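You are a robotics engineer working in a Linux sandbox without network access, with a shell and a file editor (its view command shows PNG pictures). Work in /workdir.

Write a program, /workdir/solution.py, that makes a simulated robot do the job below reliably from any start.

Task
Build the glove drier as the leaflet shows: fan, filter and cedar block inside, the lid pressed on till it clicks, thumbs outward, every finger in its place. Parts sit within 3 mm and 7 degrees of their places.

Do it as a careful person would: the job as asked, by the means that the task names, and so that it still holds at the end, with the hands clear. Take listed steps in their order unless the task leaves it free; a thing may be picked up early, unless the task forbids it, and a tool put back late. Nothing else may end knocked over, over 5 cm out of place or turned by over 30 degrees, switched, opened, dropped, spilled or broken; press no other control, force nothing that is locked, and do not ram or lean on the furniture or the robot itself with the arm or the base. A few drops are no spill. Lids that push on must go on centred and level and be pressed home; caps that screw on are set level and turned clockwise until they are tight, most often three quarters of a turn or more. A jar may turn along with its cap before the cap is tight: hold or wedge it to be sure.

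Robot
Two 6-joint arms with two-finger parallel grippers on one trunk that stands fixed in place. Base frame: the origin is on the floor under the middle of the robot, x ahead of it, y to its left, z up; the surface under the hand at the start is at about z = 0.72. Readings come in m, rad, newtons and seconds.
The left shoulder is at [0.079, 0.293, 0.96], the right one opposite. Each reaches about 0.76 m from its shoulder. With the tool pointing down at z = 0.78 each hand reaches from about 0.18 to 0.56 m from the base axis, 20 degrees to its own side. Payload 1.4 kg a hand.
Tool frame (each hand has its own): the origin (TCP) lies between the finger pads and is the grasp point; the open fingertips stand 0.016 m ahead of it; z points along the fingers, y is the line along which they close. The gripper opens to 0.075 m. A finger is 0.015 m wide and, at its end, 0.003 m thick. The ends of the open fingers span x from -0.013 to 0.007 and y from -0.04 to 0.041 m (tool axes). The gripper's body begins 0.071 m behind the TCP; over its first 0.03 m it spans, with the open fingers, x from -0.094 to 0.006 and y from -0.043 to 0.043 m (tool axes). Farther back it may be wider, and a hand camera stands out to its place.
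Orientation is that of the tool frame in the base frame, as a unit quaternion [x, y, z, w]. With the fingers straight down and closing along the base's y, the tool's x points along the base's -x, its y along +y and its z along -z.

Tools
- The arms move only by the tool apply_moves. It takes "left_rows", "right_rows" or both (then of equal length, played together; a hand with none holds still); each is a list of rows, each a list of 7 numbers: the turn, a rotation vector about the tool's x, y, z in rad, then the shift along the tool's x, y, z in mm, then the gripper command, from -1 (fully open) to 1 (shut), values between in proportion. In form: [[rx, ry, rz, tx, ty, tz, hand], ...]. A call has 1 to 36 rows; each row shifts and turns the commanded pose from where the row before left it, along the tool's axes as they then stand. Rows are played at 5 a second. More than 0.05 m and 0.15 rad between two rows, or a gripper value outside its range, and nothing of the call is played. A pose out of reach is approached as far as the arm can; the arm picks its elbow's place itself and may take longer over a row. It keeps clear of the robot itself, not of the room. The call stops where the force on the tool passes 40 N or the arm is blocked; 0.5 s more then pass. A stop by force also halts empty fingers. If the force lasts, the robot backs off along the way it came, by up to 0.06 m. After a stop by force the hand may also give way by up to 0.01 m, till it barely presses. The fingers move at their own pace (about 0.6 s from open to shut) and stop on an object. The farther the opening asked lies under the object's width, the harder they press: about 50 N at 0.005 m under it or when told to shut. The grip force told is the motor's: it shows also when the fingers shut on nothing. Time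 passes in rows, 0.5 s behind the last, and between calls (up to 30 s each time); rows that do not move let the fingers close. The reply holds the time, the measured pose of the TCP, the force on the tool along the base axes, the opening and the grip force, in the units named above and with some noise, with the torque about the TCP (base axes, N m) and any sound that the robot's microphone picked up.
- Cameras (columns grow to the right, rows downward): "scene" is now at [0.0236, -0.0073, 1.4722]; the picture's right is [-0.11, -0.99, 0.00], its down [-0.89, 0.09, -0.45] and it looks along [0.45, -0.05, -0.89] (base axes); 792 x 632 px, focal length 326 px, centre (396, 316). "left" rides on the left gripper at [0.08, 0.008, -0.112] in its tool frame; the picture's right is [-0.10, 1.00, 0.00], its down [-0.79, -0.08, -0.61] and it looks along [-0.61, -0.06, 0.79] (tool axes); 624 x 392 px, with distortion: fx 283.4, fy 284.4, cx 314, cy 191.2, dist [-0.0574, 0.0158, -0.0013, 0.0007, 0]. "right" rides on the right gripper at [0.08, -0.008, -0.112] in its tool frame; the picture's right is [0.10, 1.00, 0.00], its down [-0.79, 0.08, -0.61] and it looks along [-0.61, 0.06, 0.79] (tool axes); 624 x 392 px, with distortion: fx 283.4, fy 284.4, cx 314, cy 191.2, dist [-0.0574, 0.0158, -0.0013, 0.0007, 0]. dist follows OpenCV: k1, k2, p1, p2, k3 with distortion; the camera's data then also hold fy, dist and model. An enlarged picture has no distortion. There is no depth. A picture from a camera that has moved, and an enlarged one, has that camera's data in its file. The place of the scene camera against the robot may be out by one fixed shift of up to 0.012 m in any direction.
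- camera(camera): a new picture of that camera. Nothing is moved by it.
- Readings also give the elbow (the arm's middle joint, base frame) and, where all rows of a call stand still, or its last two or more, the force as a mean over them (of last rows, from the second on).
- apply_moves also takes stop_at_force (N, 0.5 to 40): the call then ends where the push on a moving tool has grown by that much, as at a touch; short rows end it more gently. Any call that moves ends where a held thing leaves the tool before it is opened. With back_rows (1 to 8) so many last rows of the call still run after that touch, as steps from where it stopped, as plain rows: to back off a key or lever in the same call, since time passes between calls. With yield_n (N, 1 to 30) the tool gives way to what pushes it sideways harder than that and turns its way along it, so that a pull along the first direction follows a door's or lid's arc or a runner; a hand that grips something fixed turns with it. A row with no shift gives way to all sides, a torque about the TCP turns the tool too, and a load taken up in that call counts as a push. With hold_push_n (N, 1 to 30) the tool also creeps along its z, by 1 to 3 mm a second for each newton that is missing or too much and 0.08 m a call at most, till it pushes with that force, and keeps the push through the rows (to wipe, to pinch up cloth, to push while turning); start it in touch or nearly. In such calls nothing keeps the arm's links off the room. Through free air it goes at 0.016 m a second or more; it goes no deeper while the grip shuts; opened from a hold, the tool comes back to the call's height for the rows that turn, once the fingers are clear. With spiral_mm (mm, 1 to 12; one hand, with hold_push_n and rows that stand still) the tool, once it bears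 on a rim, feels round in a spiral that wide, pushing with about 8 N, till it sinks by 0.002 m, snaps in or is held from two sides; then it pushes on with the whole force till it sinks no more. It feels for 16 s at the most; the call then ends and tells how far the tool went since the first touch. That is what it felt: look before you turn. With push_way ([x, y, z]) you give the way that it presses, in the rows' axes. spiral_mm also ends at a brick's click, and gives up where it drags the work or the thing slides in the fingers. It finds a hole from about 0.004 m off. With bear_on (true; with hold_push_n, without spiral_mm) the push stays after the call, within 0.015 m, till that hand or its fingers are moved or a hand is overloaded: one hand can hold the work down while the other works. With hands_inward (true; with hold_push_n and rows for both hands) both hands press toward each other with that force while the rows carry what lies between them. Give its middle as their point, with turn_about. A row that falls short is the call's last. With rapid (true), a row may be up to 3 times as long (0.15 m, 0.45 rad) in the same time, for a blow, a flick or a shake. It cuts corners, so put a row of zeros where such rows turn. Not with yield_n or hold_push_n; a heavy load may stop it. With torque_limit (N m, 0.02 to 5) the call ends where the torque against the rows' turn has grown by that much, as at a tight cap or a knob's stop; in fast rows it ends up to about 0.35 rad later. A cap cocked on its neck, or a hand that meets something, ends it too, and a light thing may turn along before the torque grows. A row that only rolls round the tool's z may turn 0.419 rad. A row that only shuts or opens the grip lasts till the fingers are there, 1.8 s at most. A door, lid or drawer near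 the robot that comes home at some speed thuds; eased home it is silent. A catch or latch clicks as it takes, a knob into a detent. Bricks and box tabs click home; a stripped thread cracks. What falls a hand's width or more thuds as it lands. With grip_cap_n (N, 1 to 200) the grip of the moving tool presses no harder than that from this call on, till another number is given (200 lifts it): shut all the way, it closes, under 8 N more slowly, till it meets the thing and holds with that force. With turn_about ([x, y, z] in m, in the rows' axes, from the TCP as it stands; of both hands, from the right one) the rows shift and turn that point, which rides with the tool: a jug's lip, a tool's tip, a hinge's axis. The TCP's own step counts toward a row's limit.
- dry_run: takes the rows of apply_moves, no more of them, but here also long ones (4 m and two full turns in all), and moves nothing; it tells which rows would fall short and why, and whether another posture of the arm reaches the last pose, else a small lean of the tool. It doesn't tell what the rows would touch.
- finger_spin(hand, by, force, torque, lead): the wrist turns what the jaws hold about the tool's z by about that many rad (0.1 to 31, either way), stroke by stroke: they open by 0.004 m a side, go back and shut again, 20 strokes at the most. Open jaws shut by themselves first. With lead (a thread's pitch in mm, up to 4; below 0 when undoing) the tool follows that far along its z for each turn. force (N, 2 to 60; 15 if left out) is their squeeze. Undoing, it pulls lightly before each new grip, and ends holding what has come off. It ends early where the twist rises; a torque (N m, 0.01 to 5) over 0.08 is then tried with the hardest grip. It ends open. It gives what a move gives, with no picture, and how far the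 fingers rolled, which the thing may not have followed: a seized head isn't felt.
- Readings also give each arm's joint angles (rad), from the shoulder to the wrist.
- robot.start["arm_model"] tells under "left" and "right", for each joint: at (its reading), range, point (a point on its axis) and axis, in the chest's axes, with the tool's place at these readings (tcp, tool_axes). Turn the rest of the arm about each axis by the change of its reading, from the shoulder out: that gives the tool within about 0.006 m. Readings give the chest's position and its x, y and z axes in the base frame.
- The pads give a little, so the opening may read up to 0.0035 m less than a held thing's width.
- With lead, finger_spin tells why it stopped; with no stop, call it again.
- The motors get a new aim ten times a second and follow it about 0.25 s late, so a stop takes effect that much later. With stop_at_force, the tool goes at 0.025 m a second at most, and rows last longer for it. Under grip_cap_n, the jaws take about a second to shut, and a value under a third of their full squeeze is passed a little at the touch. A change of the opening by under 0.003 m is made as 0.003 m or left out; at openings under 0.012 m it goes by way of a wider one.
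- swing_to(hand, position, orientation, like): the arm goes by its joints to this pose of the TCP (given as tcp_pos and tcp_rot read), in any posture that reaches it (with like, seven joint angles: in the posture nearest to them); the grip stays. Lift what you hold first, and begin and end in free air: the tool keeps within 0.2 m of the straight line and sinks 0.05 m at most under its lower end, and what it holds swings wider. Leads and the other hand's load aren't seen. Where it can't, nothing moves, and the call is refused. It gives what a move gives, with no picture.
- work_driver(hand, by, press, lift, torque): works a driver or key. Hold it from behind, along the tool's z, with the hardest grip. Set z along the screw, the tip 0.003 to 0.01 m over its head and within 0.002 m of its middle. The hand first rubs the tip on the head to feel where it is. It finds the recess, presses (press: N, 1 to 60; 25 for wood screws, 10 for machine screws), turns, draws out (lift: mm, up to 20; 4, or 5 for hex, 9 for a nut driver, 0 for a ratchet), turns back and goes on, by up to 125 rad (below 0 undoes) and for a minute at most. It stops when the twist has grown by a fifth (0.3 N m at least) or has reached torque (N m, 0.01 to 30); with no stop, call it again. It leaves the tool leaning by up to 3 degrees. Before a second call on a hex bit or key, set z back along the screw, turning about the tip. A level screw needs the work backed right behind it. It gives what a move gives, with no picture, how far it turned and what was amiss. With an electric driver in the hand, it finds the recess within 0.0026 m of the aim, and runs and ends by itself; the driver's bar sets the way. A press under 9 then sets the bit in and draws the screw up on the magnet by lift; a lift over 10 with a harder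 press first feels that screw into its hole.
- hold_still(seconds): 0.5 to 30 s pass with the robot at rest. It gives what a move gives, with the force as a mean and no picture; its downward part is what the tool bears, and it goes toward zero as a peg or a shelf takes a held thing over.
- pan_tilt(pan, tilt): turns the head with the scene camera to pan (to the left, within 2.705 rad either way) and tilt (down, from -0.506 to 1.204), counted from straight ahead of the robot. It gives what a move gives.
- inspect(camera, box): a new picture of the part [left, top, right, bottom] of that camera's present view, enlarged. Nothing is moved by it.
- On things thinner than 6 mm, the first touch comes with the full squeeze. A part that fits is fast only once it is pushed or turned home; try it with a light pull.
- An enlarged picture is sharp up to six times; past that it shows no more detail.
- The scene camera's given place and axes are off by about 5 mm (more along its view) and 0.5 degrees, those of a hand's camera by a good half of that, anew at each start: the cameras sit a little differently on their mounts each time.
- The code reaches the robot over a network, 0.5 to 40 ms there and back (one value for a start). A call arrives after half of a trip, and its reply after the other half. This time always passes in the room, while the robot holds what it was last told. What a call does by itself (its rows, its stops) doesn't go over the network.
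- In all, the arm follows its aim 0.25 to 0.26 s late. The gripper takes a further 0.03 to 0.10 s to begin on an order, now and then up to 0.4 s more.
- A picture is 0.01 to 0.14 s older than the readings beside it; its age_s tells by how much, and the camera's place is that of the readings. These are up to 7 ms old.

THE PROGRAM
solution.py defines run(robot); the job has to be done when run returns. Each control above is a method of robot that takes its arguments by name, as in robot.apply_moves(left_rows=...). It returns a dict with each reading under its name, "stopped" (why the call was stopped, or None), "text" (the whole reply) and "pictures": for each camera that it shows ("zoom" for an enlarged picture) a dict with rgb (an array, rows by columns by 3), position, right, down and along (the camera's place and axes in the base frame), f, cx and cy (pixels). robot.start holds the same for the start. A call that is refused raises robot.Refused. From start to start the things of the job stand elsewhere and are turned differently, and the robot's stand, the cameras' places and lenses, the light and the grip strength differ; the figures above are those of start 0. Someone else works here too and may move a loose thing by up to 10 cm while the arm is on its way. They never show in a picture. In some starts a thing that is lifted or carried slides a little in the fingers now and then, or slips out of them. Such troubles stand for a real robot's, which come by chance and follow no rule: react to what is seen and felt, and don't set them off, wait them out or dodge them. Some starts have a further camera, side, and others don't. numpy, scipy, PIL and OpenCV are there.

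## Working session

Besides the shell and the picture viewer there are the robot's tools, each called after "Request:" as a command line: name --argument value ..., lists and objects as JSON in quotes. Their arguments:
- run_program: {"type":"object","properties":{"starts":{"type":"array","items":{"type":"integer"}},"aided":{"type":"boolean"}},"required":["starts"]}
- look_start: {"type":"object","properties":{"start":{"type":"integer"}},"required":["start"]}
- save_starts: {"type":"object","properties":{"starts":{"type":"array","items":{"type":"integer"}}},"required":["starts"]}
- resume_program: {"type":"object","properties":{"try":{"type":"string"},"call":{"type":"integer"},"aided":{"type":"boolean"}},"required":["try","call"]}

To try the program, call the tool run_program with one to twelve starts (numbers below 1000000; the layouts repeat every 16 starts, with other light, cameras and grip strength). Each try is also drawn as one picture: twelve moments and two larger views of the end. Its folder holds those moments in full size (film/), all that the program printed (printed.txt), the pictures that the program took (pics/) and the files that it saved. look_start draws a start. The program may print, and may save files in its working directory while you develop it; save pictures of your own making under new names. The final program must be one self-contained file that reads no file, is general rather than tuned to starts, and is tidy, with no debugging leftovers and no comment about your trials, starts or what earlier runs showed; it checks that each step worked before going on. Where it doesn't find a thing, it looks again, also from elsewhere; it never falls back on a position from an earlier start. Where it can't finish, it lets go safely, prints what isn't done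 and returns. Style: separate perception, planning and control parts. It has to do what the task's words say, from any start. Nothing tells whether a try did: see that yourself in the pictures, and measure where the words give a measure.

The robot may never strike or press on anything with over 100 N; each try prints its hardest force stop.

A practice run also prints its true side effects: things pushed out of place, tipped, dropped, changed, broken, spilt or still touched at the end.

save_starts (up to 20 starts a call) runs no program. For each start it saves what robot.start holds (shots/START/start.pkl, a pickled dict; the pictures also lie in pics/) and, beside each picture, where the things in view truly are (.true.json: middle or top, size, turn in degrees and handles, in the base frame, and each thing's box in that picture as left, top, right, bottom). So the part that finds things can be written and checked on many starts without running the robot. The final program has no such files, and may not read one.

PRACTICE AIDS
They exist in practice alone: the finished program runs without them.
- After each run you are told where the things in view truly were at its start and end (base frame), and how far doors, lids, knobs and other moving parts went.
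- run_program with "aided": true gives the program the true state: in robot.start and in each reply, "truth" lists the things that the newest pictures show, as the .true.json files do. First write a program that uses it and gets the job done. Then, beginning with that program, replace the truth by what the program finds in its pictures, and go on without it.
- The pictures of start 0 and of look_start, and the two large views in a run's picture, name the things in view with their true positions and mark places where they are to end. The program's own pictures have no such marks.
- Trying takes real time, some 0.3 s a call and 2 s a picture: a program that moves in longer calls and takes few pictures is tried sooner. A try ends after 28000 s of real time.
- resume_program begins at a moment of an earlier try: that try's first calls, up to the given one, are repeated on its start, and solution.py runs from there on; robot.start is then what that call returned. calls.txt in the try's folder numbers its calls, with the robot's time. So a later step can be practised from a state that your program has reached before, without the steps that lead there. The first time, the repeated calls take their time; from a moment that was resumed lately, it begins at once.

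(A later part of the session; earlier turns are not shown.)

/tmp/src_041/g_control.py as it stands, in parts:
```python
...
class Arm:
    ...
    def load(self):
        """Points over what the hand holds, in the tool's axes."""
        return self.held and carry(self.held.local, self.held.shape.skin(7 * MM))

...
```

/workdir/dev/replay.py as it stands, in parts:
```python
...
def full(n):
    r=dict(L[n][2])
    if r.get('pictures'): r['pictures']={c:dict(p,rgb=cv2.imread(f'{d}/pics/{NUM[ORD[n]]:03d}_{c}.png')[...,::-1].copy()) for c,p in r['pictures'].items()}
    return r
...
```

Request:
run_program --starts '[136,137,138,139,140,141,142,143,144,145,146,147]'

```text
start 136: the program ran to its end; ended at 1508 s after 1269 calls; force stops 0; side effects: none; picture: runs/041_start136/film.png
truly, at the start (base frame, m): glove drier base middle [0.426, -0.034, 0.752], turned -89.0 degrees; fan wheel middle [0.248, 0.216, 0.741], turned -115.0 degrees; air filter middle [0.334, -0.24, 0.744], turned 180.0 degrees; cedar block middle [0.237, -0.44, 0.741], turned -27.0 degrees; wrist tube middle [0.393, 0.394, 0.758], turned 121.0 degrees; drier palm middle [0.329, 0.336, 0.768], turned -89.0 degrees; little finger tube middle [0.47, 0.198, 0.754], turned 76.0 degrees; medium finger tube middle [0.257, 0.316, 0.761], turned -98.0 degrees; long finger tube middle [0.478, 0.162, 0.766], turned -89.0 degrees; thumb tube middle [0.383, 0.17, 0.753], turned 149.0 degrees; wrist tube middle [0.244, -0.286, 0.758], turned -156.0 degrees; drier palm middle [0.386, -0.264, 0.768], turned -105.0 degrees; little finger tube middle [0.343, -0.445, 0.754], turned -106.0 degrees; medium finger tube middle [0.629, -0.357, 0.752], turned -118.0 degrees; long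 finger tube middle [0.488, -0.428, 0.766], turned -89.0 degrees; medium finger tube middle [0.523, -0.347, 0.761], turned -172.0 degrees
truly, at the end (base frame, m): glove drier base middle [0.427, -0.034, 0.752], turned -89.0 degrees; fan wheel middle [0.427, -0.034, 0.753], turned 137.0 degrees; air filter middle [0.429, -0.114, 0.752], turned 91.0 degrees; wrist tube middle [0.427, 0.038, 0.809], turned 91.0 degrees; drier palm middle [0.427, 0.051, 0.859], turned 91.0 degrees; little finger tube middle [0.428, 0.001, 0.907], turned 143.0 degrees; medium finger tube middle [0.427, 0.025, 0.914], turned -23.0 degrees; long finger tube middle [0.427, 0.049, 0.92], turned -104.0 degrees; medium finger tube middle [0.427, 0.073, 0.914], turned 36.0 degrees; thumb tube middle [0.427, 0.101, 0.882], turned -168.0 degrees; wrist tube middle [0.428, -0.106, 0.809], turned -88.0 degrees; drier palm middle [0.429, -0.119, 0.859], turned -87.0 degrees; little finger tube middle [0.427, -0.07, 0.907], turned 43.0 degrees; medium finger tube middle [0.43, -0.142, 0.914], turned -138.0 degrees; long finger tube middle [0.429, -0.118, 0.92], turned 61.0 degrees; medium finger tube middle [0.428, -0.094, 0.914], turned -54.0 degrees
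cedar block: the cedar block doesn't enter its seat
the glove drier is built

start 137: the program ran to its end; ended at 1461 s after 1339 calls; force stops 0; side effects: none; picture: runs/041_start137/film.png
truly, at the start (base frame, m): glove drier base middle [0.42, -0.05, 0.752], turned -90.0 degrees; fan wheel middle [0.22, 0.23, 0.741], turned -4.0 degrees; air filter middle [0.23, -0.277, 0.744], turned -67.0 degrees; cedar block middle [0.425, -0.399, 0.741], turned 55.0 degrees; wrist tube middle [0.386, 0.137, 0.758], turned -147.0 degrees; drier palm middle [0.377, 0.375, 0.768], turned 110.0 degrees; little finger tube middle [0.556, 0.249, 0.727], turned 88.0 degrees; medium finger tube middle [0.508, 0.312, 0.761], turned 137.0 degrees; long finger tube middle [0.475, 0.145, 0.766], turned -90.0 degrees; medium finger tube middle [0.523, 0.123, 0.761], turned -20.0 degrees; thumb tube middle [0.232, 0.332, 0.753], turned -62.0 degrees; wrist tube middle [0.322, -0.298, 0.758], turned 83.0 degrees; drier palm middle [0.389, -0.218, 0.768], turned 0.0 degrees; little finger tube middle [0.277, -0.219, 0.754], turned -66.0 degrees; medium finger tube middle [0.546, -0.06, 0.752], turned 52.0 degrees; long finger tube middle [0.475, -0.445, 0.766], turned -90.0 degrees
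truly, at the end (base frame, m): glove drier base middle [0.42, -0.05, 0.752], turned -90.0 degrees; fan wheel middle [0.42, -0.05, 0.753], turned 165.0 degrees; wrist tube middle [0.421, 0.022, 0.809], turned 89.0 degrees; drier palm middle [0.421, 0.035, 0.859], turned 88.0 degrees; little finger tube middle [0.421, -0.085, 0.907], turned -3.0 degrees; medium finger tube middle [0.42, 0.01, 0.914], turned -45.0 degrees; long finger tube middle [0.421, 0.034, 0.92], turned -124.0 degrees; medium finger tube middle [0.422, 0.058, 0.914], turned 99.0 degrees; thumb tube middle [0.423, 0.086, 0.882], turned -64.0 degrees; wrist tube middle [0.421, -0.121, 0.809], turned 90.0 degrees; drier palm middle [0.421, -0.135, 0.859], turned -90.0 degrees; little finger tube middle [0.419, -0.014, 0.907], turned 142.0 degrees; medium finger tube middle [0.421, -0.157, 0.914], turned 128.0 degrees; long finger tube middle [0.42, -0.133, 0.92], turned 33.0 degrees; medium finger tube middle [0.421, -0.109, 0.914], turned -38.0 degrees; thumb tube middle [0.421, -0.185, 0.882], turned 54.0 degrees
lid: the right arm was stopped: stopped in row 6 (right hand): the held thing left the tool; the commanded pose is now the measured one
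lid: the right arm was stopped: stopped in row 7 (right hand): the held thing left the tool; the commanded pose is now the measured one
the glove drier is built

start 138: the program ran to its end; ended at 1721 s after 1564 calls; force stops 0; side effects: none; picture: runs/041_start138/film.png
truly, at the start (base frame, m): glove drier base middle [0.42, -0.05, 0.752], turned -90.0 degrees; fan wheel middle [0.313, 0.237, 0.741], turned 85.0 degrees; air filter middle [0.201, -0.356, 0.744], turned -9.0 degrees; cedar block middle [0.366, -0.496, 0.74], turned 136.0 degrees; wrist tube middle [0.195, 0.28, 0.758], turned -19.0 degrees; drier palm middle [0.505, 0.447, 0.734], turned 9.0 degrees; little finger tube middle [0.555, 0.238, 0.727], turned 90.0 degrees; medium finger tube middle [0.317, 0.141, 0.761], turned 98.0 degrees; long finger tube middle [0.475, 0.145, 0.766], turned -90.0 degrees; medium finger tube middle [0.51, 0.131, 0.761], turned -83.0 degrees; thumb tube middle [0.51, 0.346, 0.753], turned 108.0 degrees; wrist tube middle [0.299, -0.229, 0.758], turned -61.0 degrees; drier palm middle [0.33, -0.352, 0.768], turned -90.0 degrees; little finger tube middle [0.252, -0.397, 0.754], turned 173.0 degrees; medium finger tube middle [0.504, -0.124, 0.761], turned -122.0 degrees; long finger tube middle [0.475, -0.445, 0.766], turned -90.0 degrees
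truly, at the end (base frame, m): glove drier base middle [0.42, -0.05, 0.752], turned -90.0 degrees; fan wheel middle [0.42, -0.05, 0.753], turned 161.0 degrees; wrist tube middle [0.421, 0.022, 0.809], turned -91.0 degrees; drier palm middle [0.421, -0.135, 0.859], turned -89.0 degrees; little finger tube middle [0.42, -0.086, 0.907], turned 86.0 degrees; medium finger tube middle [0.421, 0.009, 0.914], turned 158.0 degrees; long finger tube middle [0.421, 0.034, 0.92], turned -120.0 degrees; medium finger tube middle [0.421, 0.057, 0.914], turned -69.0 degrees; thumb tube middle [0.421, 0.085, 0.882], turned 79.0 degrees; wrist tube middle [0.421, -0.122, 0.809], turned 90.0 degrees; drier palm middle [0.421, 0.035, 0.859], turned 90.0 degrees; little finger tube middle [0.421, -0.014, 0.907], turned -36.0 degrees; medium finger tube middle [0.42, -0.11, 0.914], turned -136.0 degrees; long finger tube middle [0.421, -0.133, 0.92], turned 93.0 degrees; medium finger tube middle [0.421, -0.157, 0.914], turned -172.0 degrees; thumb tube middle [0.421, -0.186, 0.882], turned -64.0 degrees
cedar block: the cedar block has shifted in the fingers
right wrist tube: the wrist tube isn't seen where it was
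the wrist tube isn't where it was
the glove drier is built

start 139: the program ran to its end; ended at 1420 s after 1217 calls; force stops 0; side effects: none; picture: runs/041_start139/film.png
truly, at the start (base frame, m): glove drier base middle [0.47, 0.0, 0.752], turned -90.0 degrees; fan wheel middle [0.592, 0.406, 0.738], turned 166.0 degrees; air filter middle [0.27, -0.335, 0.744], turned -19.0 degrees; cedar block middle [0.286, -0.447, 0.739], turned -81.0 degrees; wrist tube middle [0.521, 0.401, 0.758], turned -100.0 degrees; drier palm middle [0.413, 0.219, 0.768], turned 146.0 degrees; little finger tube middle [0.607, 0.226, 0.728], turned -94.0 degrees; medium finger tube middle [0.408, 0.311, 0.761], turned -79.0 degrees; long finger tube middle [0.525, 0.195, 0.766], turned -90.0 degrees; medium finger tube middle [0.6, 0.161, 0.752], turned -122.0 degrees; thumb tube middle [0.457, 0.332, 0.753], turned 59.0 degrees; wrist tube middle [0.375, -0.285, 0.758], turned 69.0 degrees; drier palm middle [0.457, -0.356, 0.768], turned -79.0 degrees; little finger tube middle [0.354, -0.339, 0.754], turned 53.0 degrees; medium finger tube middle [0.565, -0.044, 0.761], turned 148.0 degrees; long finger tube middle [0.525, -0.395, 0.766], turned -90.0 degrees
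truly, at the end (base frame, m): glove drier base middle [0.471, 0.0, 0.752], turned -90.0 degrees; fan wheel middle [0.471, 0.0, 0.753], turned 124.0 degrees; wrist tube middle [0.471, 0.072, 0.809], turned -89.0 degrees; drier palm middle [0.471, 0.086, 0.859], turned 91.0 degrees; little finger tube middle [0.47, -0.035, 0.907], turned -120.0 degrees; medium finger tube middle [0.471, 0.108, 0.914], turned -18.0 degrees; long finger tube middle [0.471, 0.085, 0.92], turned -135.0 degrees; medium finger tube middle [0.471, 0.061, 0.914], turned -148.0 degrees; thumb tube middle [0.47, 0.136, 0.882], turned 88.0 degrees; wrist tube middle [0.471, -0.071, 0.809], turned 90.0 degrees; drier palm middle [0.471, -0.084, 0.859], turned -89.0 degrees; little finger tube middle [0.472, 0.037, 0.907], turned 23.0 degrees; medium finger tube middle [0.472, -0.107, 0.914], turned 118.0 degrees; long finger tube middle [0.471, -0.083, 0.92], turned 59.0 degrees; medium finger tube middle [0.471, -0.059, 0.914], turned 60.0 degrees; thumb tube middle [0.472, -0.135, 0.882], turned 141.0 degrees
the glove drier is built

start 140: the program ran to its end; ended at 1759 s after 1540 calls; force stops 0; side effects: none; picture: runs/041_start140/film.png
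truly, at the start (base frame, m): glove drier base middle [0.47, -0.05, 0.752], turned -90.0 degrees; fan wheel middle [0.266, 0.231, 0.741], turned -159.0 degrees; air filter middle [0.355, -0.431, 0.744], turned -45.0 degrees; cedar block middle [0.27, -0.338, 0.741], turned -100.0 degrees; wrist tube middle [0.374, 0.411, 0.754], turned 106.0 degrees; drier palm middle [0.44, 0.194, 0.768], turned -105.0 degrees; little finger tube middle [0.505, 0.113, 0.754], turned 59.0 degrees; medium finger tube middle [0.456, 0.352, 0.761], turned 26.0 degrees; long finger tube middle [0.525, 0.145, 0.766], turned -90.0 degrees; medium finger tube middle [0.558, 0.254, 0.761], turned 36.0 degrees; thumb tube middle [0.256, 0.321, 0.753], turned -172.0 degrees; wrist tube middle [0.348, -0.346, 0.758], turned 120.0 degrees; drier palm middle [0.62, -0.413, 0.734], turned -92.0 degrees; little finger tube middle [0.39, -0.257, 0.754], turned 132.0 degrees; medium finger tube middle [0.59, -0.03, 0.752], turned -90.0 degrees; long finger tube middle [0.525, -0.445, 0.766], turned -90.0 degrees
truly, at the end (base frame, m): glove drier base middle [0.47, -0.05, 0.752], turned -90.0 degrees; fan wheel middle [0.471, -0.051, 0.753], turned -94.0 degrees; wrist tube middle [0.471, 0.021, 0.809], turned -90.0 degrees; drier palm middle [0.471, 0.034, 0.859], turned 90.0 degrees; little finger tube middle [0.471, -0.015, 0.907], turned 123.0 degrees; medium finger tube middle [0.471, 0.009, 0.914], turned 51.0 degrees; long finger tube middle [0.472, 0.032, 0.92], turned -105.0 degrees; medium finger tube middle [0.471, 0.057, 0.914], turned 6.0 degrees; thumb tube middle [0.471, 0.084, 0.882], turned -98.0 degrees; wrist tube middle [0.47, -0.122, 0.809], turned -90.0 degrees; drier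 palm middle [0.47, -0.135, 0.859], turned -90.0 degrees; little finger tube middle [0.47, -0.086, 0.907], turned -102.0 degrees; medium finger tube middle [0.47, -0.157, 0.914], turned -150.0 degrees; long finger tube middle [0.47, -0.134, 0.92], turned 0.0 degrees; medium finger tube middle [0.47, -0.11, 0.914], turned -175.0 degrees; thumb tube middle [0.47, -0.185, 0.882], turned -169.0 degrees
the wrist tube isn't where it was
fan: the fan isn't seen where it was
the fan isn't where it was
the glove drier is built

start 141: the program ran to its end; ended at 1512 s after 1263 calls; force stops 0; side effects: none; picture: runs/041_start141/film.png
truly, at the start (base frame, m): glove drier base middle [0.42, 0.0, 0.752], turned -90.0 degrees; fan wheel middle [0.236, 0.378, 0.741], turned -72.0 degrees; air filter middle [0.412, -0.434, 0.744], turned 136.0 degrees; cedar block middle [0.308, -0.417, 0.741], turned -116.0 degrees; wrist tube middle [0.555, 0.391, 0.754], turned 140.0 degrees; drier palm middle [0.392, 0.22, 0.768], turned -51.0 degrees; little finger tube middle [0.567, 0.169, 0.745], turned -104.0 degrees; medium finger tube middle [0.221, 0.282, 0.761], turned 112.0 degrees; long finger tube middle [0.475, 0.195, 0.766], turned -90.0 degrees; medium finger tube middle [0.505, 0.046, 0.761], turned -18.0 degrees; thumb tube middle [0.418, 0.434, 0.753], turned -127.0 degrees; wrist tube middle [0.322, -0.223, 0.758], turned -62.0 degrees; drier palm middle [0.213, -0.473, 0.759], turned -128.0 degrees; little finger tube middle [0.522, -0.436, 0.754], turned -169.0 degrees; medium finger tube middle [0.511, -0.055, 0.761], turned -70.0 degrees; long finger tube middle [0.475, -0.395, 0.766], turned -90.0 degrees
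truly, at the end (base frame, m): glove drier base middle [0.386, -0.038, 0.752], turned -90.0 degrees; air filter middle [0.386, -0.118, 0.752], turned -90.0 degrees; wrist tube middle [0.386, 0.034, 0.809], turned 89.0 degrees; drier palm middle [0.386, 0.047, 0.859], turned 90.0 degrees; little finger tube middle [0.386, -0.002, 0.907], turned -134.0 degrees; medium finger tube middle [0.386, 0.069, 0.914], turned -99.0 degrees; long finger tube middle [0.386, 0.046, 0.92], turned -76.0 degrees; medium finger tube middle [0.386, 0.022, 0.914], turned -3.0 degrees; thumb tube middle [0.386, 0.097, 0.882], turned -52.0 degrees; wrist tube middle [0.387, -0.11, 0.809], turned 89.0 degrees; drier palm middle [0.386, -0.124, 0.859], turned -91.0 degrees; little finger tube middle [0.387, -0.074, 0.907], turned -124.0 degrees; medium finger tube middle [0.387, -0.098, 0.914], turned 50.0 degrees; long finger tube middle [0.386, -0.123, 0.92], turned 60.0 degrees; medium finger tube middle [0.387, -0.147, 0.914], turned 54.0 degrees; thumb tube middle [0.386, -0.174, 0.882], turned 163.0 degrees
the thumb isn't where it was
the thumb isn't where it was
the medium finger isn't where it was
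the glove drier is built

start 142: the program ran to its end; ended at 1737 s after 1588 calls; force stops 0; side effects: none; picture: runs/041_start142/film.png
truly, at the start (base frame, m): glove drier base middle [0.42, -0.05, 0.752], turned -90.0 degrees; fan wheel middle [0.299, 0.192, 0.741], turned -77.0 degrees; air filter middle [0.394, -0.483, 0.744], turned 179.0 degrees; cedar block middle [0.29, -0.374, 0.741], turned 169.0 degrees; wrist tube middle [0.524, 0.305, 0.758], turned 96.0 degrees; drier palm middle [0.218, 0.368, 0.768], turned -128.0 degrees; little finger tube middle [0.522, 0.128, 0.754], turned 53.0 degrees; medium finger tube middle [0.37, 0.378, 0.761], turned 85.0 degrees; long finger tube middle [0.475, 0.145, 0.766], turned -90.0 degrees; medium finger tube middle [0.516, 0.009, 0.761], turned -131.0 degrees; thumb tube middle [0.341, 0.32, 0.753], turned 169.0 degrees; wrist tube middle [0.207, -0.232, 0.758], turned -50.0 degrees; drier palm middle [0.379, -0.263, 0.768], turned -1.0 degrees; little finger tube middle [0.396, -0.373, 0.754], turned -173.0 degrees; medium finger tube middle [0.504, -0.114, 0.761], turned -25.0 degrees; long finger tube middle [0.475, -0.445, 0.766], turned -90.0 degrees
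truly, at the end (base frame, m): glove drier base middle [0.421, -0.05, 0.752], turned -90.0 degrees; fan wheel middle [0.421, -0.05, 0.753], turned 13.0 degrees; wrist tube middle [0.421, 0.022, 0.809], turned 90.0 degrees; drier palm middle [0.421, 0.035, 0.859], turned 91.0 degrees; little finger tube middle [0.422, -0.014, 0.907], turned 54.0 degrees; medium finger tube middle [0.422, 0.01, 0.914], turned 160.0 degrees; long finger tube middle [0.421, 0.034, 0.92], turned -104.0 degrees; medium finger tube middle [0.421, 0.058, 0.914], turned -135.0 degrees; thumb tube middle [0.421, 0.086, 0.882], turned -116.0 degrees; wrist tube middle [0.42, -0.121, 0.809], turned 90.0 degrees; drier palm middle [0.42, -0.135, 0.859], turned -90.0 degrees; little finger tube middle [0.42, -0.085, 0.907], turned -126.0 degrees; medium finger tube middle [0.42, -0.109, 0.914], turned -115.0 degrees; long finger tube middle [0.42, -0.133, 0.92], turned 153.0 degrees; medium finger tube middle [0.42, -0.157, 0.914], turned -163.0 degrees; thumb tube middle [0.42, -0.185, 0.882], turned -19.0 degrees
lid: the right arm was stopped: stopped in row 6 (right hand): the held thing left the tool; the commanded pose is now the measured one
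left wrist tube: the left wrist tube has shifted in the fingers
right middle finger: the right arm was stopped: stopped in row 13 (right hand): the held thing left the tool; the commanded pose is now the measured one
right middle finger: the right middle finger doesn't enter its seat
the glove drier is built

start 143: the program ran to its end; ended at 1640 s after 1293 calls; force stops 0; side effects: none; picture: runs/041_start143/film.png
truly, at the start (base frame, m): glove drier base middle [0.47, 0.0, 0.752], turned -90.0 degrees; fan wheel middle [0.365, 0.413, 0.741], turned 20.0 degrees; air filter middle [0.369, -0.163, 0.744], turned 95.0 degrees; cedar block middle [0.31, -0.202, 0.741], turned 4.0 degrees; wrist tube middle [0.313, 0.288, 0.758], turned -6.0 degrees; drier palm middle [0.407, 0.219, 0.768], turned -110.0 degrees; little finger tube middle [0.594, 0.145, 0.745], turned -123.0 degrees; medium finger tube middle [0.263, 0.333, 0.761], turned -67.0 degrees; long finger tube middle [0.525, 0.195, 0.766], turned -90.0 degrees; medium finger tube middle [0.611, 0.233, 0.732], turned 73.0 degrees; thumb tube middle [0.607, 0.381, 0.729], turned 83.0 degrees; wrist tube middle [0.439, -0.414, 0.758], turned -65.0 degrees; drier palm middle [0.562, -0.496, 0.734], turned -173.0 degrees; little finger tube middle [0.324, -0.413, 0.754], turned -103.0 degrees; medium finger tube middle [0.624, -0.301, 0.752], turned 89.0 degrees; long finger tube middle [0.525, -0.395, 0.766], turned -90.0 degrees
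truly, at the end (base frame, m): glove drier base middle [0.471, 0.0, 0.752], turned -90.0 degrees; fan wheel middle [0.471, 0.0, 0.753], turned 66.0 degrees; wrist tube middle [0.471, 0.072, 0.809], turned 90.0 degrees; drier palm middle [0.471, 0.085, 0.859], turned 89.0 degrees; little finger tube middle [0.47, 0.036, 0.907], turned -155.0 degrees; medium finger tube middle [0.47, 0.059, 0.914], turned 23.0 degrees; long finger tube middle [0.47, 0.083, 0.92], turned -122.0 degrees; medium finger tube middle [0.471, -0.108, 0.914], turned -135.0 degrees; thumb tube middle [0.472, -0.135, 0.882], turned -100.0 degrees; wrist tube middle [0.471, -0.072, 0.809], turned -90.0 degrees; drier palm middle [0.471, -0.085, 0.859], turned -89.0 degrees; little finger tube middle [0.47, -0.036, 0.907], turned 45.0 degrees; medium finger tube middle [0.471, -0.06, 0.914], turned -180.0 degrees; long finger tube middle [0.471, -0.084, 0.92], turned 31.0 degrees; medium finger tube middle [0.471, 0.108, 0.914], turned 9.0 degrees; thumb tube middle [0.472, 0.135, 0.882], turned -137.0 degrees
the glove drier is built

start 144: the program ran to its end; ended at 1455 s after 1303 calls; force stops 0; side effects: none; picture: runs/041_start144/film.png
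truly, at the start (base frame, m): glove drier base middle [0.47, 0.0, 0.752], turned -90.0 degrees; fan wheel middle [0.417, 0.377, 0.741], turned 118.0 degrees; air filter middle [0.407, -0.45, 0.743], turned -176.0 degrees; cedar block middle [0.262, -0.438, 0.741], turned -174.0 degrees; wrist tube middle [0.248, 0.256, 0.758], turned 47.0 degrees; drier palm middle [0.303, 0.202, 0.768], turned 180.0 degrees; little finger tube middle [0.615, 0.081, 0.745], turned -97.0 degrees; medium finger tube middle [0.33, 0.286, 0.761], turned 118.0 degrees; long finger tube middle [0.525, 0.195, 0.766], turned -90.0 degrees; medium finger tube middle [0.589, -0.013, 0.752], turned 60.0 degrees; thumb tube middle [0.302, 0.339, 0.753], turned 152.0 degrees; wrist tube middle [0.254, -0.376, 0.758], turned 45.0 degrees; drier palm middle [0.392, -0.289, 0.768], turned 67.0 degrees; little finger tube middle [0.422, -0.165, 0.754], turned 26.0 degrees; medium finger tube middle [0.575, 0.128, 0.761], turned -97.0 degrees; long finger tube middle [0.525, -0.395, 0.766], turned -90.0 degrees
truly, at the end (base frame, m): glove drier base middle [0.471, 0.0, 0.752], turned -90.0 degrees; fan wheel middle [0.47, 0.0, 0.753], turned 164.0 degrees; wrist tube middle [0.471, 0.072, 0.809], turned 89.0 degrees; drier palm middle [0.471, 0.085, 0.859], turned 89.0 degrees; little finger tube middle [0.47, 0.036, 0.907], turned 113.0 degrees; medium finger tube middle [0.471, -0.06, 0.914], turned 147.0 degrees; long finger tube middle [0.471, 0.084, 0.92], turned -137.0 degrees; medium finger tube middle [0.47, 0.06, 0.914], turned 59.0 degrees; thumb tube middle [0.472, 0.136, 0.882], turned -117.0 degrees; wrist tube middle [0.471, -0.072, 0.809], turned 90.0 degrees; drier palm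 middle [0.47, -0.085, 0.859], turned -91.0 degrees; little finger tube middle [0.471, -0.036, 0.907], turned -111.0 degrees; medium finger tube middle [0.472, 0.108, 0.914], turned 110.0 degrees; long finger tube middle [0.471, -0.083, 0.92], turned 44.0 degrees; medium finger tube middle [0.47, -0.108, 0.914], turned 120.0 degrees; thumb tube middle [0.47, -0.135, 0.882], turned 110.0 degrees
cedar block: the cedar block isn't seen where it was
the cedar block isn't where it was
the glove drier is built

start 145: the program ran to its end; ended at 1487 s after 1428 calls; force stops 0; side effects: none; picture: runs/041_start145/film.png
truly, at the start (base frame, m): glove drier base middle [0.42, -0.1, 0.752], turned -90.0 degrees; fan wheel middle [0.369, 0.139, 0.741], turned -14.0 degrees; air filter middle [0.428, -0.499, 0.744], turned 171.0 degrees; cedar block middle [0.182, -0.364, 0.738], turned 98.0 degrees; wrist tube middle [0.231, 0.227, 0.758], turned 166.0 degrees; drier palm middle [0.247, 0.33, 0.768], turned -173.0 degrees; little finger tube middle [0.546, 0.207, 0.745], turned 111.0 degrees; medium finger tube middle [0.217, 0.175, 0.761], turned 180.0 degrees; long finger tube middle [0.475, 0.095, 0.766], turned -90.0 degrees; medium finger tube middle [0.51, 0.171, 0.761], turned -155.0 degrees; thumb tube middle [0.295, 0.182, 0.753], turned -61.0 degrees; wrist tube middle [0.375, -0.291, 0.758], turned 162.0 degrees; drier palm middle [0.375, -0.414, 0.768], turned -90.0 degrees; little finger tube middle [0.368, -0.508, 0.754], turned 3.0 degrees; medium finger tube middle [0.514, 0.006, 0.761], turned -121.0 degrees; long finger tube middle [0.475, -0.495, 0.766], turned -90.0 degrees
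truly, at the end (base frame, m): glove drier base middle [0.42, -0.1, 0.752], turned -90.0 degrees; fan wheel middle [0.42, -0.1, 0.753], turned -44.0 degrees; wrist tube middle [0.42, -0.028, 0.809], turned 90.0 degrees; drier palm middle [0.421, -0.015, 0.859], turned 90.0 degrees; little finger tube middle [0.42, -0.065, 0.907], turned 101.0 degrees; medium finger tube middle [0.42, -0.041, 0.914], turned -105.0 degrees; long finger tube middle [0.421, -0.017, 0.92], turned -122.0 degrees; medium finger tube middle [0.42, 0.007, 0.914], turned -140.0 degrees; thumb tube middle [0.42, 0.035, 0.882], turned 11.0 degrees; wrist tube middle [0.42, -0.172, 0.809], turned -91.0 degrees; drier palm middle [0.42, -0.186, 0.859], turned -92.0 degrees; little finger tube middle [0.421, -0.136, 0.907], turned -89.0 degrees; medium finger tube middle [0.421, -0.161, 0.914], turned 89.0 degrees; long finger tube middle [0.42, -0.185, 0.92], turned 28.0 degrees; medium finger tube middle [0.419, -0.209, 0.914], turned 36.0 degrees; thumb tube middle [0.419, -0.236, 0.882], turned -36.0 degrees
the thumb isn't where it was
the glove drier is built

start 146: the program ran to its end; ended at 1408 s after 1388 calls; force stops 0; side effects: none; picture: runs/041_start146/film.png
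truly, at the start (base frame, m): glove drier base middle [0.42, -0.05, 0.752], turned -90.0 degrees; fan wheel middle [0.212, 0.259, 0.741], turned 27.0 degrees; air filter middle [0.363, -0.259, 0.744], turned -4.0 degrees; cedar block middle [0.309, -0.336, 0.741], turned 118.0 degrees; wrist tube middle [0.495, 0.376, 0.758], turned -1.0 degrees; drier palm middle [0.311, 0.315, 0.768], turned 99.0 degrees; little finger tube middle [0.576, 0.104, 0.745], turned 81.0 degrees; medium finger tube middle [0.349, 0.156, 0.761], turned 112.0 degrees; long finger tube middle [0.475, 0.145, 0.766], turned -90.0 degrees; medium finger tube middle [0.42, 0.251, 0.761], turned -119.0 degrees; thumb tube middle [0.314, 0.221, 0.753], turned -21.0 degrees; wrist tube middle [0.308, -0.233, 0.758], turned -24.0 degrees; drier palm middle [0.264, -0.544, 0.734], turned -17.0 degrees; little finger tube middle [0.363, -0.461, 0.754], turned -109.0 degrees; medium finger tube middle [0.525, 0.058, 0.761], turned -116.0 degrees; long finger tube middle [0.475, -0.445, 0.766], turned -90.0 degrees
truly, at the end (base frame, m): glove drier base middle [0.42, -0.05, 0.752], turned -90.0 degrees; air filter middle [0.42, -0.13, 0.752], turned -90.0 degrees; cedar block middle [0.42, 0.039, 0.749], turned -90.0 degrees; wrist tube middle [0.421, 0.022, 0.809], turned -90.0 degrees; drier palm middle [0.421, 0.035, 0.859], turned 90.0 degrees; little finger tube middle [0.421, -0.014, 0.907], turned -101.0 degrees; medium finger tube middle [0.42, -0.11, 0.914], turned 143.0 degrees; long finger tube middle [0.421, 0.033, 0.92], turned -77.0 degrees; medium finger tube middle [0.421, 0.009, 0.914], turned -106.0 degrees; thumb tube middle [0.422, 0.085, 0.882], turned 35.0 degrees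; wrist tube middle [0.42, -0.122, 0.809], turned 90.0 degrees; drier palm middle [0.42, -0.136, 0.859], turned -90.0 degrees; little finger tube middle [0.421, -0.086, 0.907], turned -19.0 degrees; medium finger tube middle [0.422, 0.057, 0.914], turned -115.0 degrees; long finger tube middle [0.42, -0.134, 0.92], turned 76.0 degrees; medium finger tube middle [0.42, -0.158, 0.914], turned 132.0 degrees
the glove drier is built

start 147: the program ran to its end; ended at 1809 s after 1559 calls; force stops 0; side effects: none; picture: runs/041_start147/film.png
truly, at the start (base frame, m): glove drier base middle [0.47, 0.0, 0.752], turned -90.0 degrees; fan wheel middle [0.567, 0.437, 0.741], turned 135.0 degrees; air filter middle [0.279, -0.465, 0.73], turned 90.0 degrees; cedar block middle [0.288, -0.333, 0.741], turned -96.0 degrees; wrist tube middle [0.365, 0.201, 0.758], turned 174.0 degrees; drier palm middle [0.411, 0.509, 0.734], turned -12.0 degrees; little finger tube middle [0.491, 0.318, 0.754], turned 95.0 degrees; medium finger tube middle [0.413, 0.206, 0.761], turned -78.0 degrees; long finger tube middle [0.525, 0.195, 0.766], turned -90.0 degrees; medium finger tube middle [0.61, 0.069, 0.752], turned 95.0 degrees; thumb tube middle [0.246, 0.289, 0.753], turned -86.0 degrees; wrist tube middle [0.45, -0.278, 0.758], turned -50.0 degrees; drier palm middle [0.463, -0.438, 0.768], turned -173.0 degrees; little finger tube middle [0.416, -0.175, 0.754], turned -1.0 degrees; medium finger tube middle [0.487, -0.16, 0.761], turned -178.0 degrees; long finger tube middle [0.525, -0.395, 0.766], turned -90.0 degrees
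truly, at the end (base frame, m): glove drier base middle [0.471, 0.0, 0.752], turned -90.0 degrees; fan wheel middle [0.471, 0.0, 0.753], turned 97.0 degrees; wrist tube middle [0.471, 0.071, 0.809], turned 91.0 degrees; drier palm middle [0.472, -0.085, 0.859], turned -90.0 degrees; little finger tube middle [0.472, 0.036, 0.907], turned 109.0 degrees; medium finger tube middle [0.47, 0.107, 0.914], turned -46.0 degrees; long finger tube middle [0.47, 0.083, 0.92], turned -118.0 degrees; medium finger tube middle [0.472, 0.059, 0.914], turned 125.0 degrees; thumb tube middle [0.468, 0.135, 0.882], turned 10.0 degrees; wrist tube middle [0.471, -0.072, 0.809], turned -90.0 degrees; drier palm middle [0.47, 0.085, 0.859], turned 92.0 degrees; little finger tube middle [0.471, -0.036, 0.907], turned -2.0 degrees; medium finger tube middle [0.471, -0.06, 0.914], turned -178.0 degrees; long finger tube middle [0.472, -0.083, 0.92], turned 28.0 degrees; medium finger tube middle [0.472, -0.107, 0.914], turned 147.0 degrees; thumb tube middle [0.471, -0.136, 0.882], turned 170.0 degrees
the thumb isn't where it was
the palm isn't where it was
fan: the left arm was stopped: stopped in row 7 (left hand): the held thing left the tool; the commanded pose is now the measured one
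the glove drier is built
```

```bash
cd /workdir; ls runs/041_start136 runs/041_start136/film; ls runs/041_start136/pics | wc -l; du -sh runs/041_start136; head -5 runs/041_start136/calls.txt; grep -i -c "click\|snap" runs/041_start1*/calls.txt; df -h . | tail -1
```

```text
runs/041_start136:
calls.txt
film
film.png
pics
printed.txt
solution.py

runs/041_start136/film:
00_0s.png
01_59s.png
02_107s.png
03_156s.png
04_238s.png
05_355s.png
06_497s.png
07_687s.png
08_965s.png
09_1130s.png
10_1322s.png
11_1508s.png
1262
290M	runs/041_start136
1 3.1 s apply_moves
2 6.2 s apply_moves
3 7.3 s pan_tilt
4 7.3 s camera
5 7.4 s inspect
runs/041_start136/calls.txt:0
runs/041_start137/calls.txt:0
runs/041_start138/calls.txt:0
runs/041_start139/calls.txt:0
runs/041_start140/calls.txt:0
runs/041_start141/calls.txt:0
runs/041_start142/calls.txt:0
runs/041_start143/calls.txt:0
runs/041_start144/calls.txt:0
runs/041_start145/calls.txt:0
runs/041_start146/calls.txt:0
runs/041_start147/calls.txt:0
/dev/vda        252G   45G   37G  55% /
```

View /workdir/runs/041_start141/film.png

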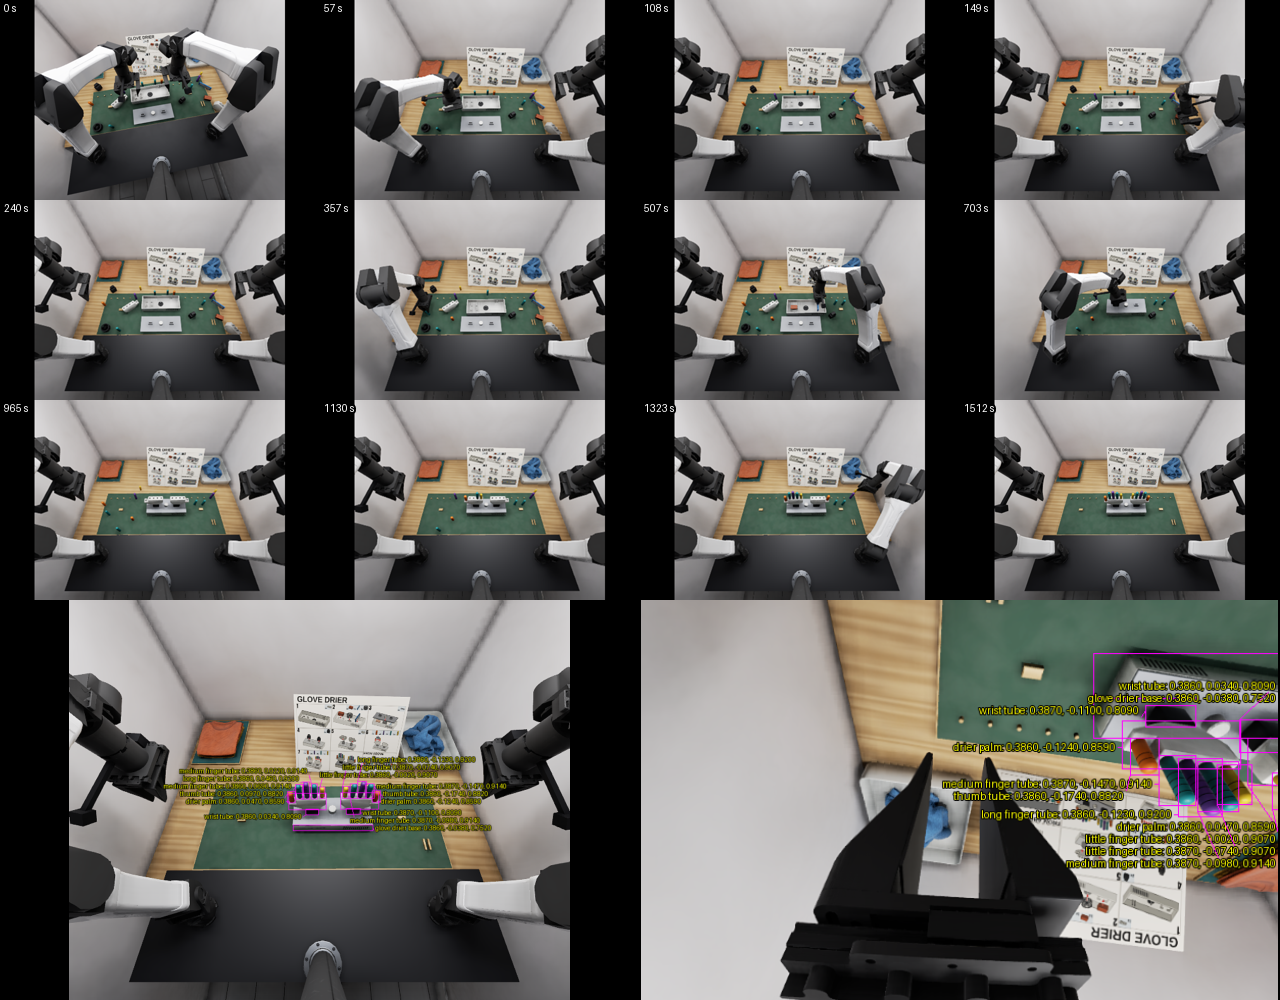

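```bash
cd /workdir; ls runs/041_start136/pics | sed -n 1,40p | tr '\n' ' '; f=$(ls runs/041_start136/pics/*.json | sed -n 6p); echo $f; cat $f; grep -n "def mosaic" -B30 -A32 src/*.py | cut -d- -f3- | head -90
```

```text
000_left.json 000_left.png 000_right.json 000_right.png 000_scene.json 000_scene.png 005_scene.json 005_scene.png 006_zoom.json 006_zoom.png 007_zoom.json 007_zoom.png 008_zoom.json 008_zoom.png 009_zoom.json 009_zoom.png 010_zoom.json 010_zoom.png 011_zoom.json 011_zoom.png 015_zoom.json 015_zoom.png 017_zoom.json 017_zoom.png 020_zoom.json 020_zoom.png 022_zoom.json 022_zoom.png 025_zoom.json 025_zoom.png 028_zoom.json 028_zoom.png 033_zoom.json 033_zoom.png 035_zoom.json 035_zoom.png 037_zoom.json 037_zoom.png 040_zoom.json 040_zoom.png runs/041_start136/pics/007_zoom.json
{"position": [0.028, 0.0001, 1.4757], "right": [0.0012, -1.0, 0.0], "down": [-0.8686, -0.0011, -0.4954], "along": [0.4954, 0.0006, -0.8686], "f": 1218.7, "cx": 1188.0, "cy": -29.0, "age_s": 0.03}        return spots[Obstacles(self.clutter + [self.trunk]).gaps(spots[:, None], 0., .01) > 0]

    def in_work_area(self, point, margin=0.):
        x, y, _ = carry(inv(self.mat.T), point)
        return -.31 + margin < x < .24 and abs(y) < .6 - margin


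class Head:
    """The scene camera."""

    POSES = [(0., 1.05), (0., 1.15), (.1, .98), (-.1, 1.1)]

    def __init__(self, robot):
        self.robot, self.frame, self.whole = robot, None, None

    def turn(self, pan, tilt):
        self.robot.pan_tilt(pan=pan, tilt=tilt)
        picture = self.robot.camera(camera="scene")["pictures"]["scene"]
        self.frame = Frame(View.mount(picture))
        self.whole = View.of(picture, self.frame)

    def _enlarged(self, box):
        return View.of(self.robot.inspect(camera="scene", box=[int(v) for v in box])["pictures"]["zoom"], self.frame)

    def picture(self, points):
        """An enlarged picture that holds the points, with a frame of its own."""
        view = self._enlarged(self.whole.box_round(points, 8, 6))
        view.frame = self.frame.copy()
        return view

src/e1_world.py:139:    def mosaic(self, zoom=3):
        """Enlarged pictures of all that the arms can reach, joined into one view."""
        pixels = self.whole.project(box((.12, .92), .66, (.72, .72)))
        tile, low, high = self.whole.size // zoom, pixels.min(0), pixels.max(0)
        counts = np.minimum(np.ceil((high - low) / tile), zoom).astype(int)
        first = np.clip((low + high - counts * tile) // 2, 0, self.whole.size - counts * tile)
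        views = [self._enlarged([*(first + tile * at), *(first + tile * at + tile)]) for at in np.ndindex(*counts)]
        offsets = [np.round(views[0].centre - view.centre).astype(int) for view in views]
        image = np.zeros((*(offsets[-1] + views[-1].size)[::-1], 3), np.uint8)
        for (left, top), view in zip(offsets, views):
            image[top:top + view.size[1], left:left + view.size[0]] = view.image
        return View(image, views[0].f, views[0].centre, self.frame)


def locate_mat(world, view):
    """Find the mat by its green felt, and correct the scene camera's place by it and by the robot's plate."""
    small = view.shrunk(3)
    red, green, blue = cv2.split(cv2.GaussianBlur(small.image.astype(np.float32), (0, 0), 1))
    felt = (1.76 * green > red + blue + 2) & (green > np.maximum(red, blue))
    felt = cv2.morphologyEx(felt.astype(np.uint8), cv2.MORPH_OPEN, np.ones((5, 5)))
    _, labels, stats, _ = cv2.connectedComponentsWithStats(felt)
    areas = np.r_[0, stats[1:, cv2.CC_STAT_AREA]]
    points = small.at_height(np.argwhere(areas[labels] > .25 * areas.max())[:, ::-1], world.mat.T[2, 3])[:, :2]
    if len(points) < 500:
        raise Trouble("the mat isn't in view")
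    (_, right), (far, left) = np.percentile(points, (3, 97), axis=0)
    world.mat.T = shift(far - 96 * MM, (right + left) / 2, world.mat.T[2, 3])
    mat, camera = Prior(world.mat, (.02, .04, 0), (0, 0, 2 * DEG)), Prior(view.frame, 8 * MM, .5 * DEG)
    on_mat = [(small, [world.mat], world.bodies())]
    search(on_mat, mat, grid((.024, .002), (.06, .002), 0, 0, 0, (.03, .005)), 1.5)
    fit(on_mat, [mat, camera], (4, 3, 2))
    against_table = corners_of(world.table)[:, 0].min() < corners_of(world.plate)[:, 0].max() + 20 * MM
    traced = [world.mat] + [world.plate] * int(against_table)
```

```bash
cd /workdir; cat > dev/inside.py <<'P'
"""For unaided runs: the last scene mosaic with the base open, and the final one."""
import sys,glob,json,cv2,numpy as np
def patch(group,c,z,half=(.07,.15),res=.0007):
    xs=np.arange(half[0],-half[0],-res); ys=np.arange(half[1],-half[1],-res)
    P=np.stack([*np.meshgrid(xs+c[0],ys+c[1],indexing='ij'),np.full((len(xs),len(ys)),z)],-1)
    out=np.zeros(P.shape,np.uint8)
    for f,j in group:
        d=P-j['position']; w=d@j['along']; u=(d@j['right']/w*j['f']+j['cx']).astype(np.float32); v=(d@j['down']/w*j['f']+j['cy']).astype(np.float32)
        ok=(u>=-.5)&(v>=-.5)&(u<792)&(v<632)
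        if ok.any():
            im=cv2.imread(f[:-5]+'.png'); out[ok]=cv2.remap(im,u,v,cv2.INTER_LINEAR,borderMode=cv2.BORDER_REPLICATE)[ok]
    return out
tiles=[]
for arg in sys.argv[2:]:
    run,x,y=arg.split(','); c=(float(x),float(y))
    fs=sorted(glob.glob(f'runs/{run}/pics/*_zoom.json'),key=lambda f:int(f.split('/')[-1].split('_')[0]))
    groups=[];last=-9
    for f in fs:
        j=json.load(open(f)); n=int(f.split('/')[-1].split('_')[0])
        if j['position'][2]>1.4 and 1150<j['f']<1300 or j['position'][2]>1.4 and 900<j['f']<1300 and n==last+1:
            if n!=last+1: groups.append([])
            groups[-1].append((f,j)); last=n
    groups=[g for g in groups if len(g)>=4]; best=None
    for g in groups:
        p=patch(g,c,.76); h=cv2.cvtColor(p,cv2.COLOR_BGR2HSV)[55:145,55:125]
        if (((h[...,0]<18)|(h[...,0]>175))&(h[...,1]>90)).mean()>.12 and (cv2.cvtColor(p,cv2.COLOR_BGR2GRAY)[70:130,185:245]<70).mean()>.3 : best=p
    if best is None: best=np.zeros_like(p)
    cv2.putText(best,run[-3:],(4,16),0,.55,(0,255,255),2); tiles.append(best)
while len(tiles)%3: tiles.append(np.zeros_like(tiles[0]))
cv2.imwrite(sys.argv[1],np.vstack([np.hstack(tiles[k:k+3]) for k in range(0,len(tiles),3)]))
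P
python3 dev/inside.py /tmp/in.jpg 041_start136,.427,-.034 041_start137,.42,-.05 041_start138,.42,-.05 041_start139,.47,0 041_start140,.47,-.05 041_start141,.386,-.038 041_start142,.42,-.05 041_start143,.47,0 041_start144,.47,0 041_start145,.42,-.1 041_start146,.42,-.05 041_start147,.47,0
```

```text
(no output)
```

View /tmp/in.jpg

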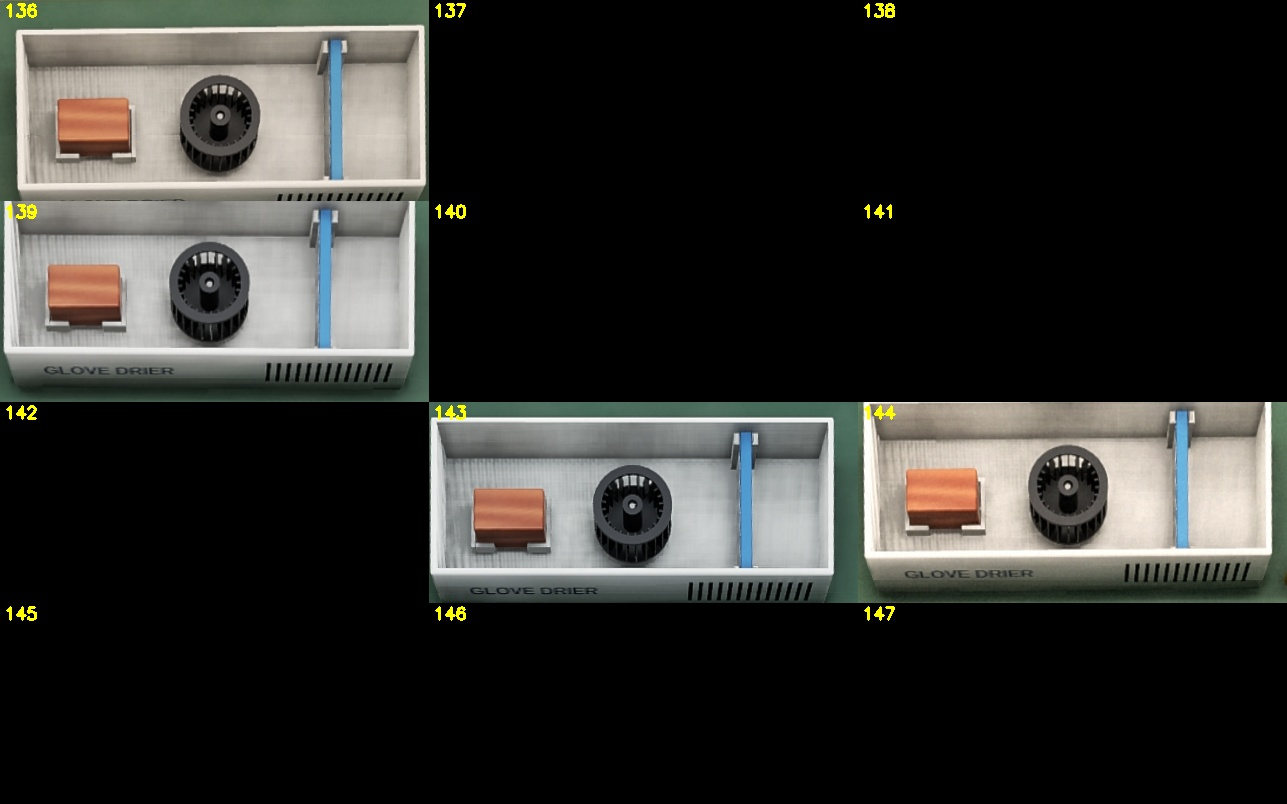

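```bash
cd /workdir; python3 - <<'P'
s=open('dev/inside.py').read()
a=s.index("        if j['position'][2]>1.4 and 1150"); b=s.index("    groups=[g for g")
s=s[:a]+"""        if j['position'][2]>1.35:
            if n!=last+1 or abs(j['f']-groups[-1][-1][1]['f'])>30: groups.append([])
            groups[-1].append((f,j)); last=n
"""+s[b:]
a=s.index("        if (((h["); b=s.index("    if best is None")
s=s[:a]+"""        hb=cv2.cvtColor(p,cv2.COLOR_BGR2HSV)[50:150,290:370]
        if (((h[...,0]<18)|(h[...,0]>175))&(h[...,1]>80)).mean()>.12 and ((abs(hb[...,0].astype(int)-103)<12)&(hb[...,1]>90)).mean()>.05: best=p
"""+s[b:]
open('dev/inside.py','w').write(s)
P
python3 dev/inside.py /tmp/in.jpg 041_start136,.427,-.034 041_start137,.42,-.05 041_start138,.42,-.05 041_start139,.47,0 041_start140,.47,-.05 041_start141,.386,-.038 041_start142,.42,-.05 041_start143,.47,0 041_start144,.47,0 041_start145,.42,-.1 041_start146,.42,-.05 041_start147,.47,0
```

```text
(no output)
```

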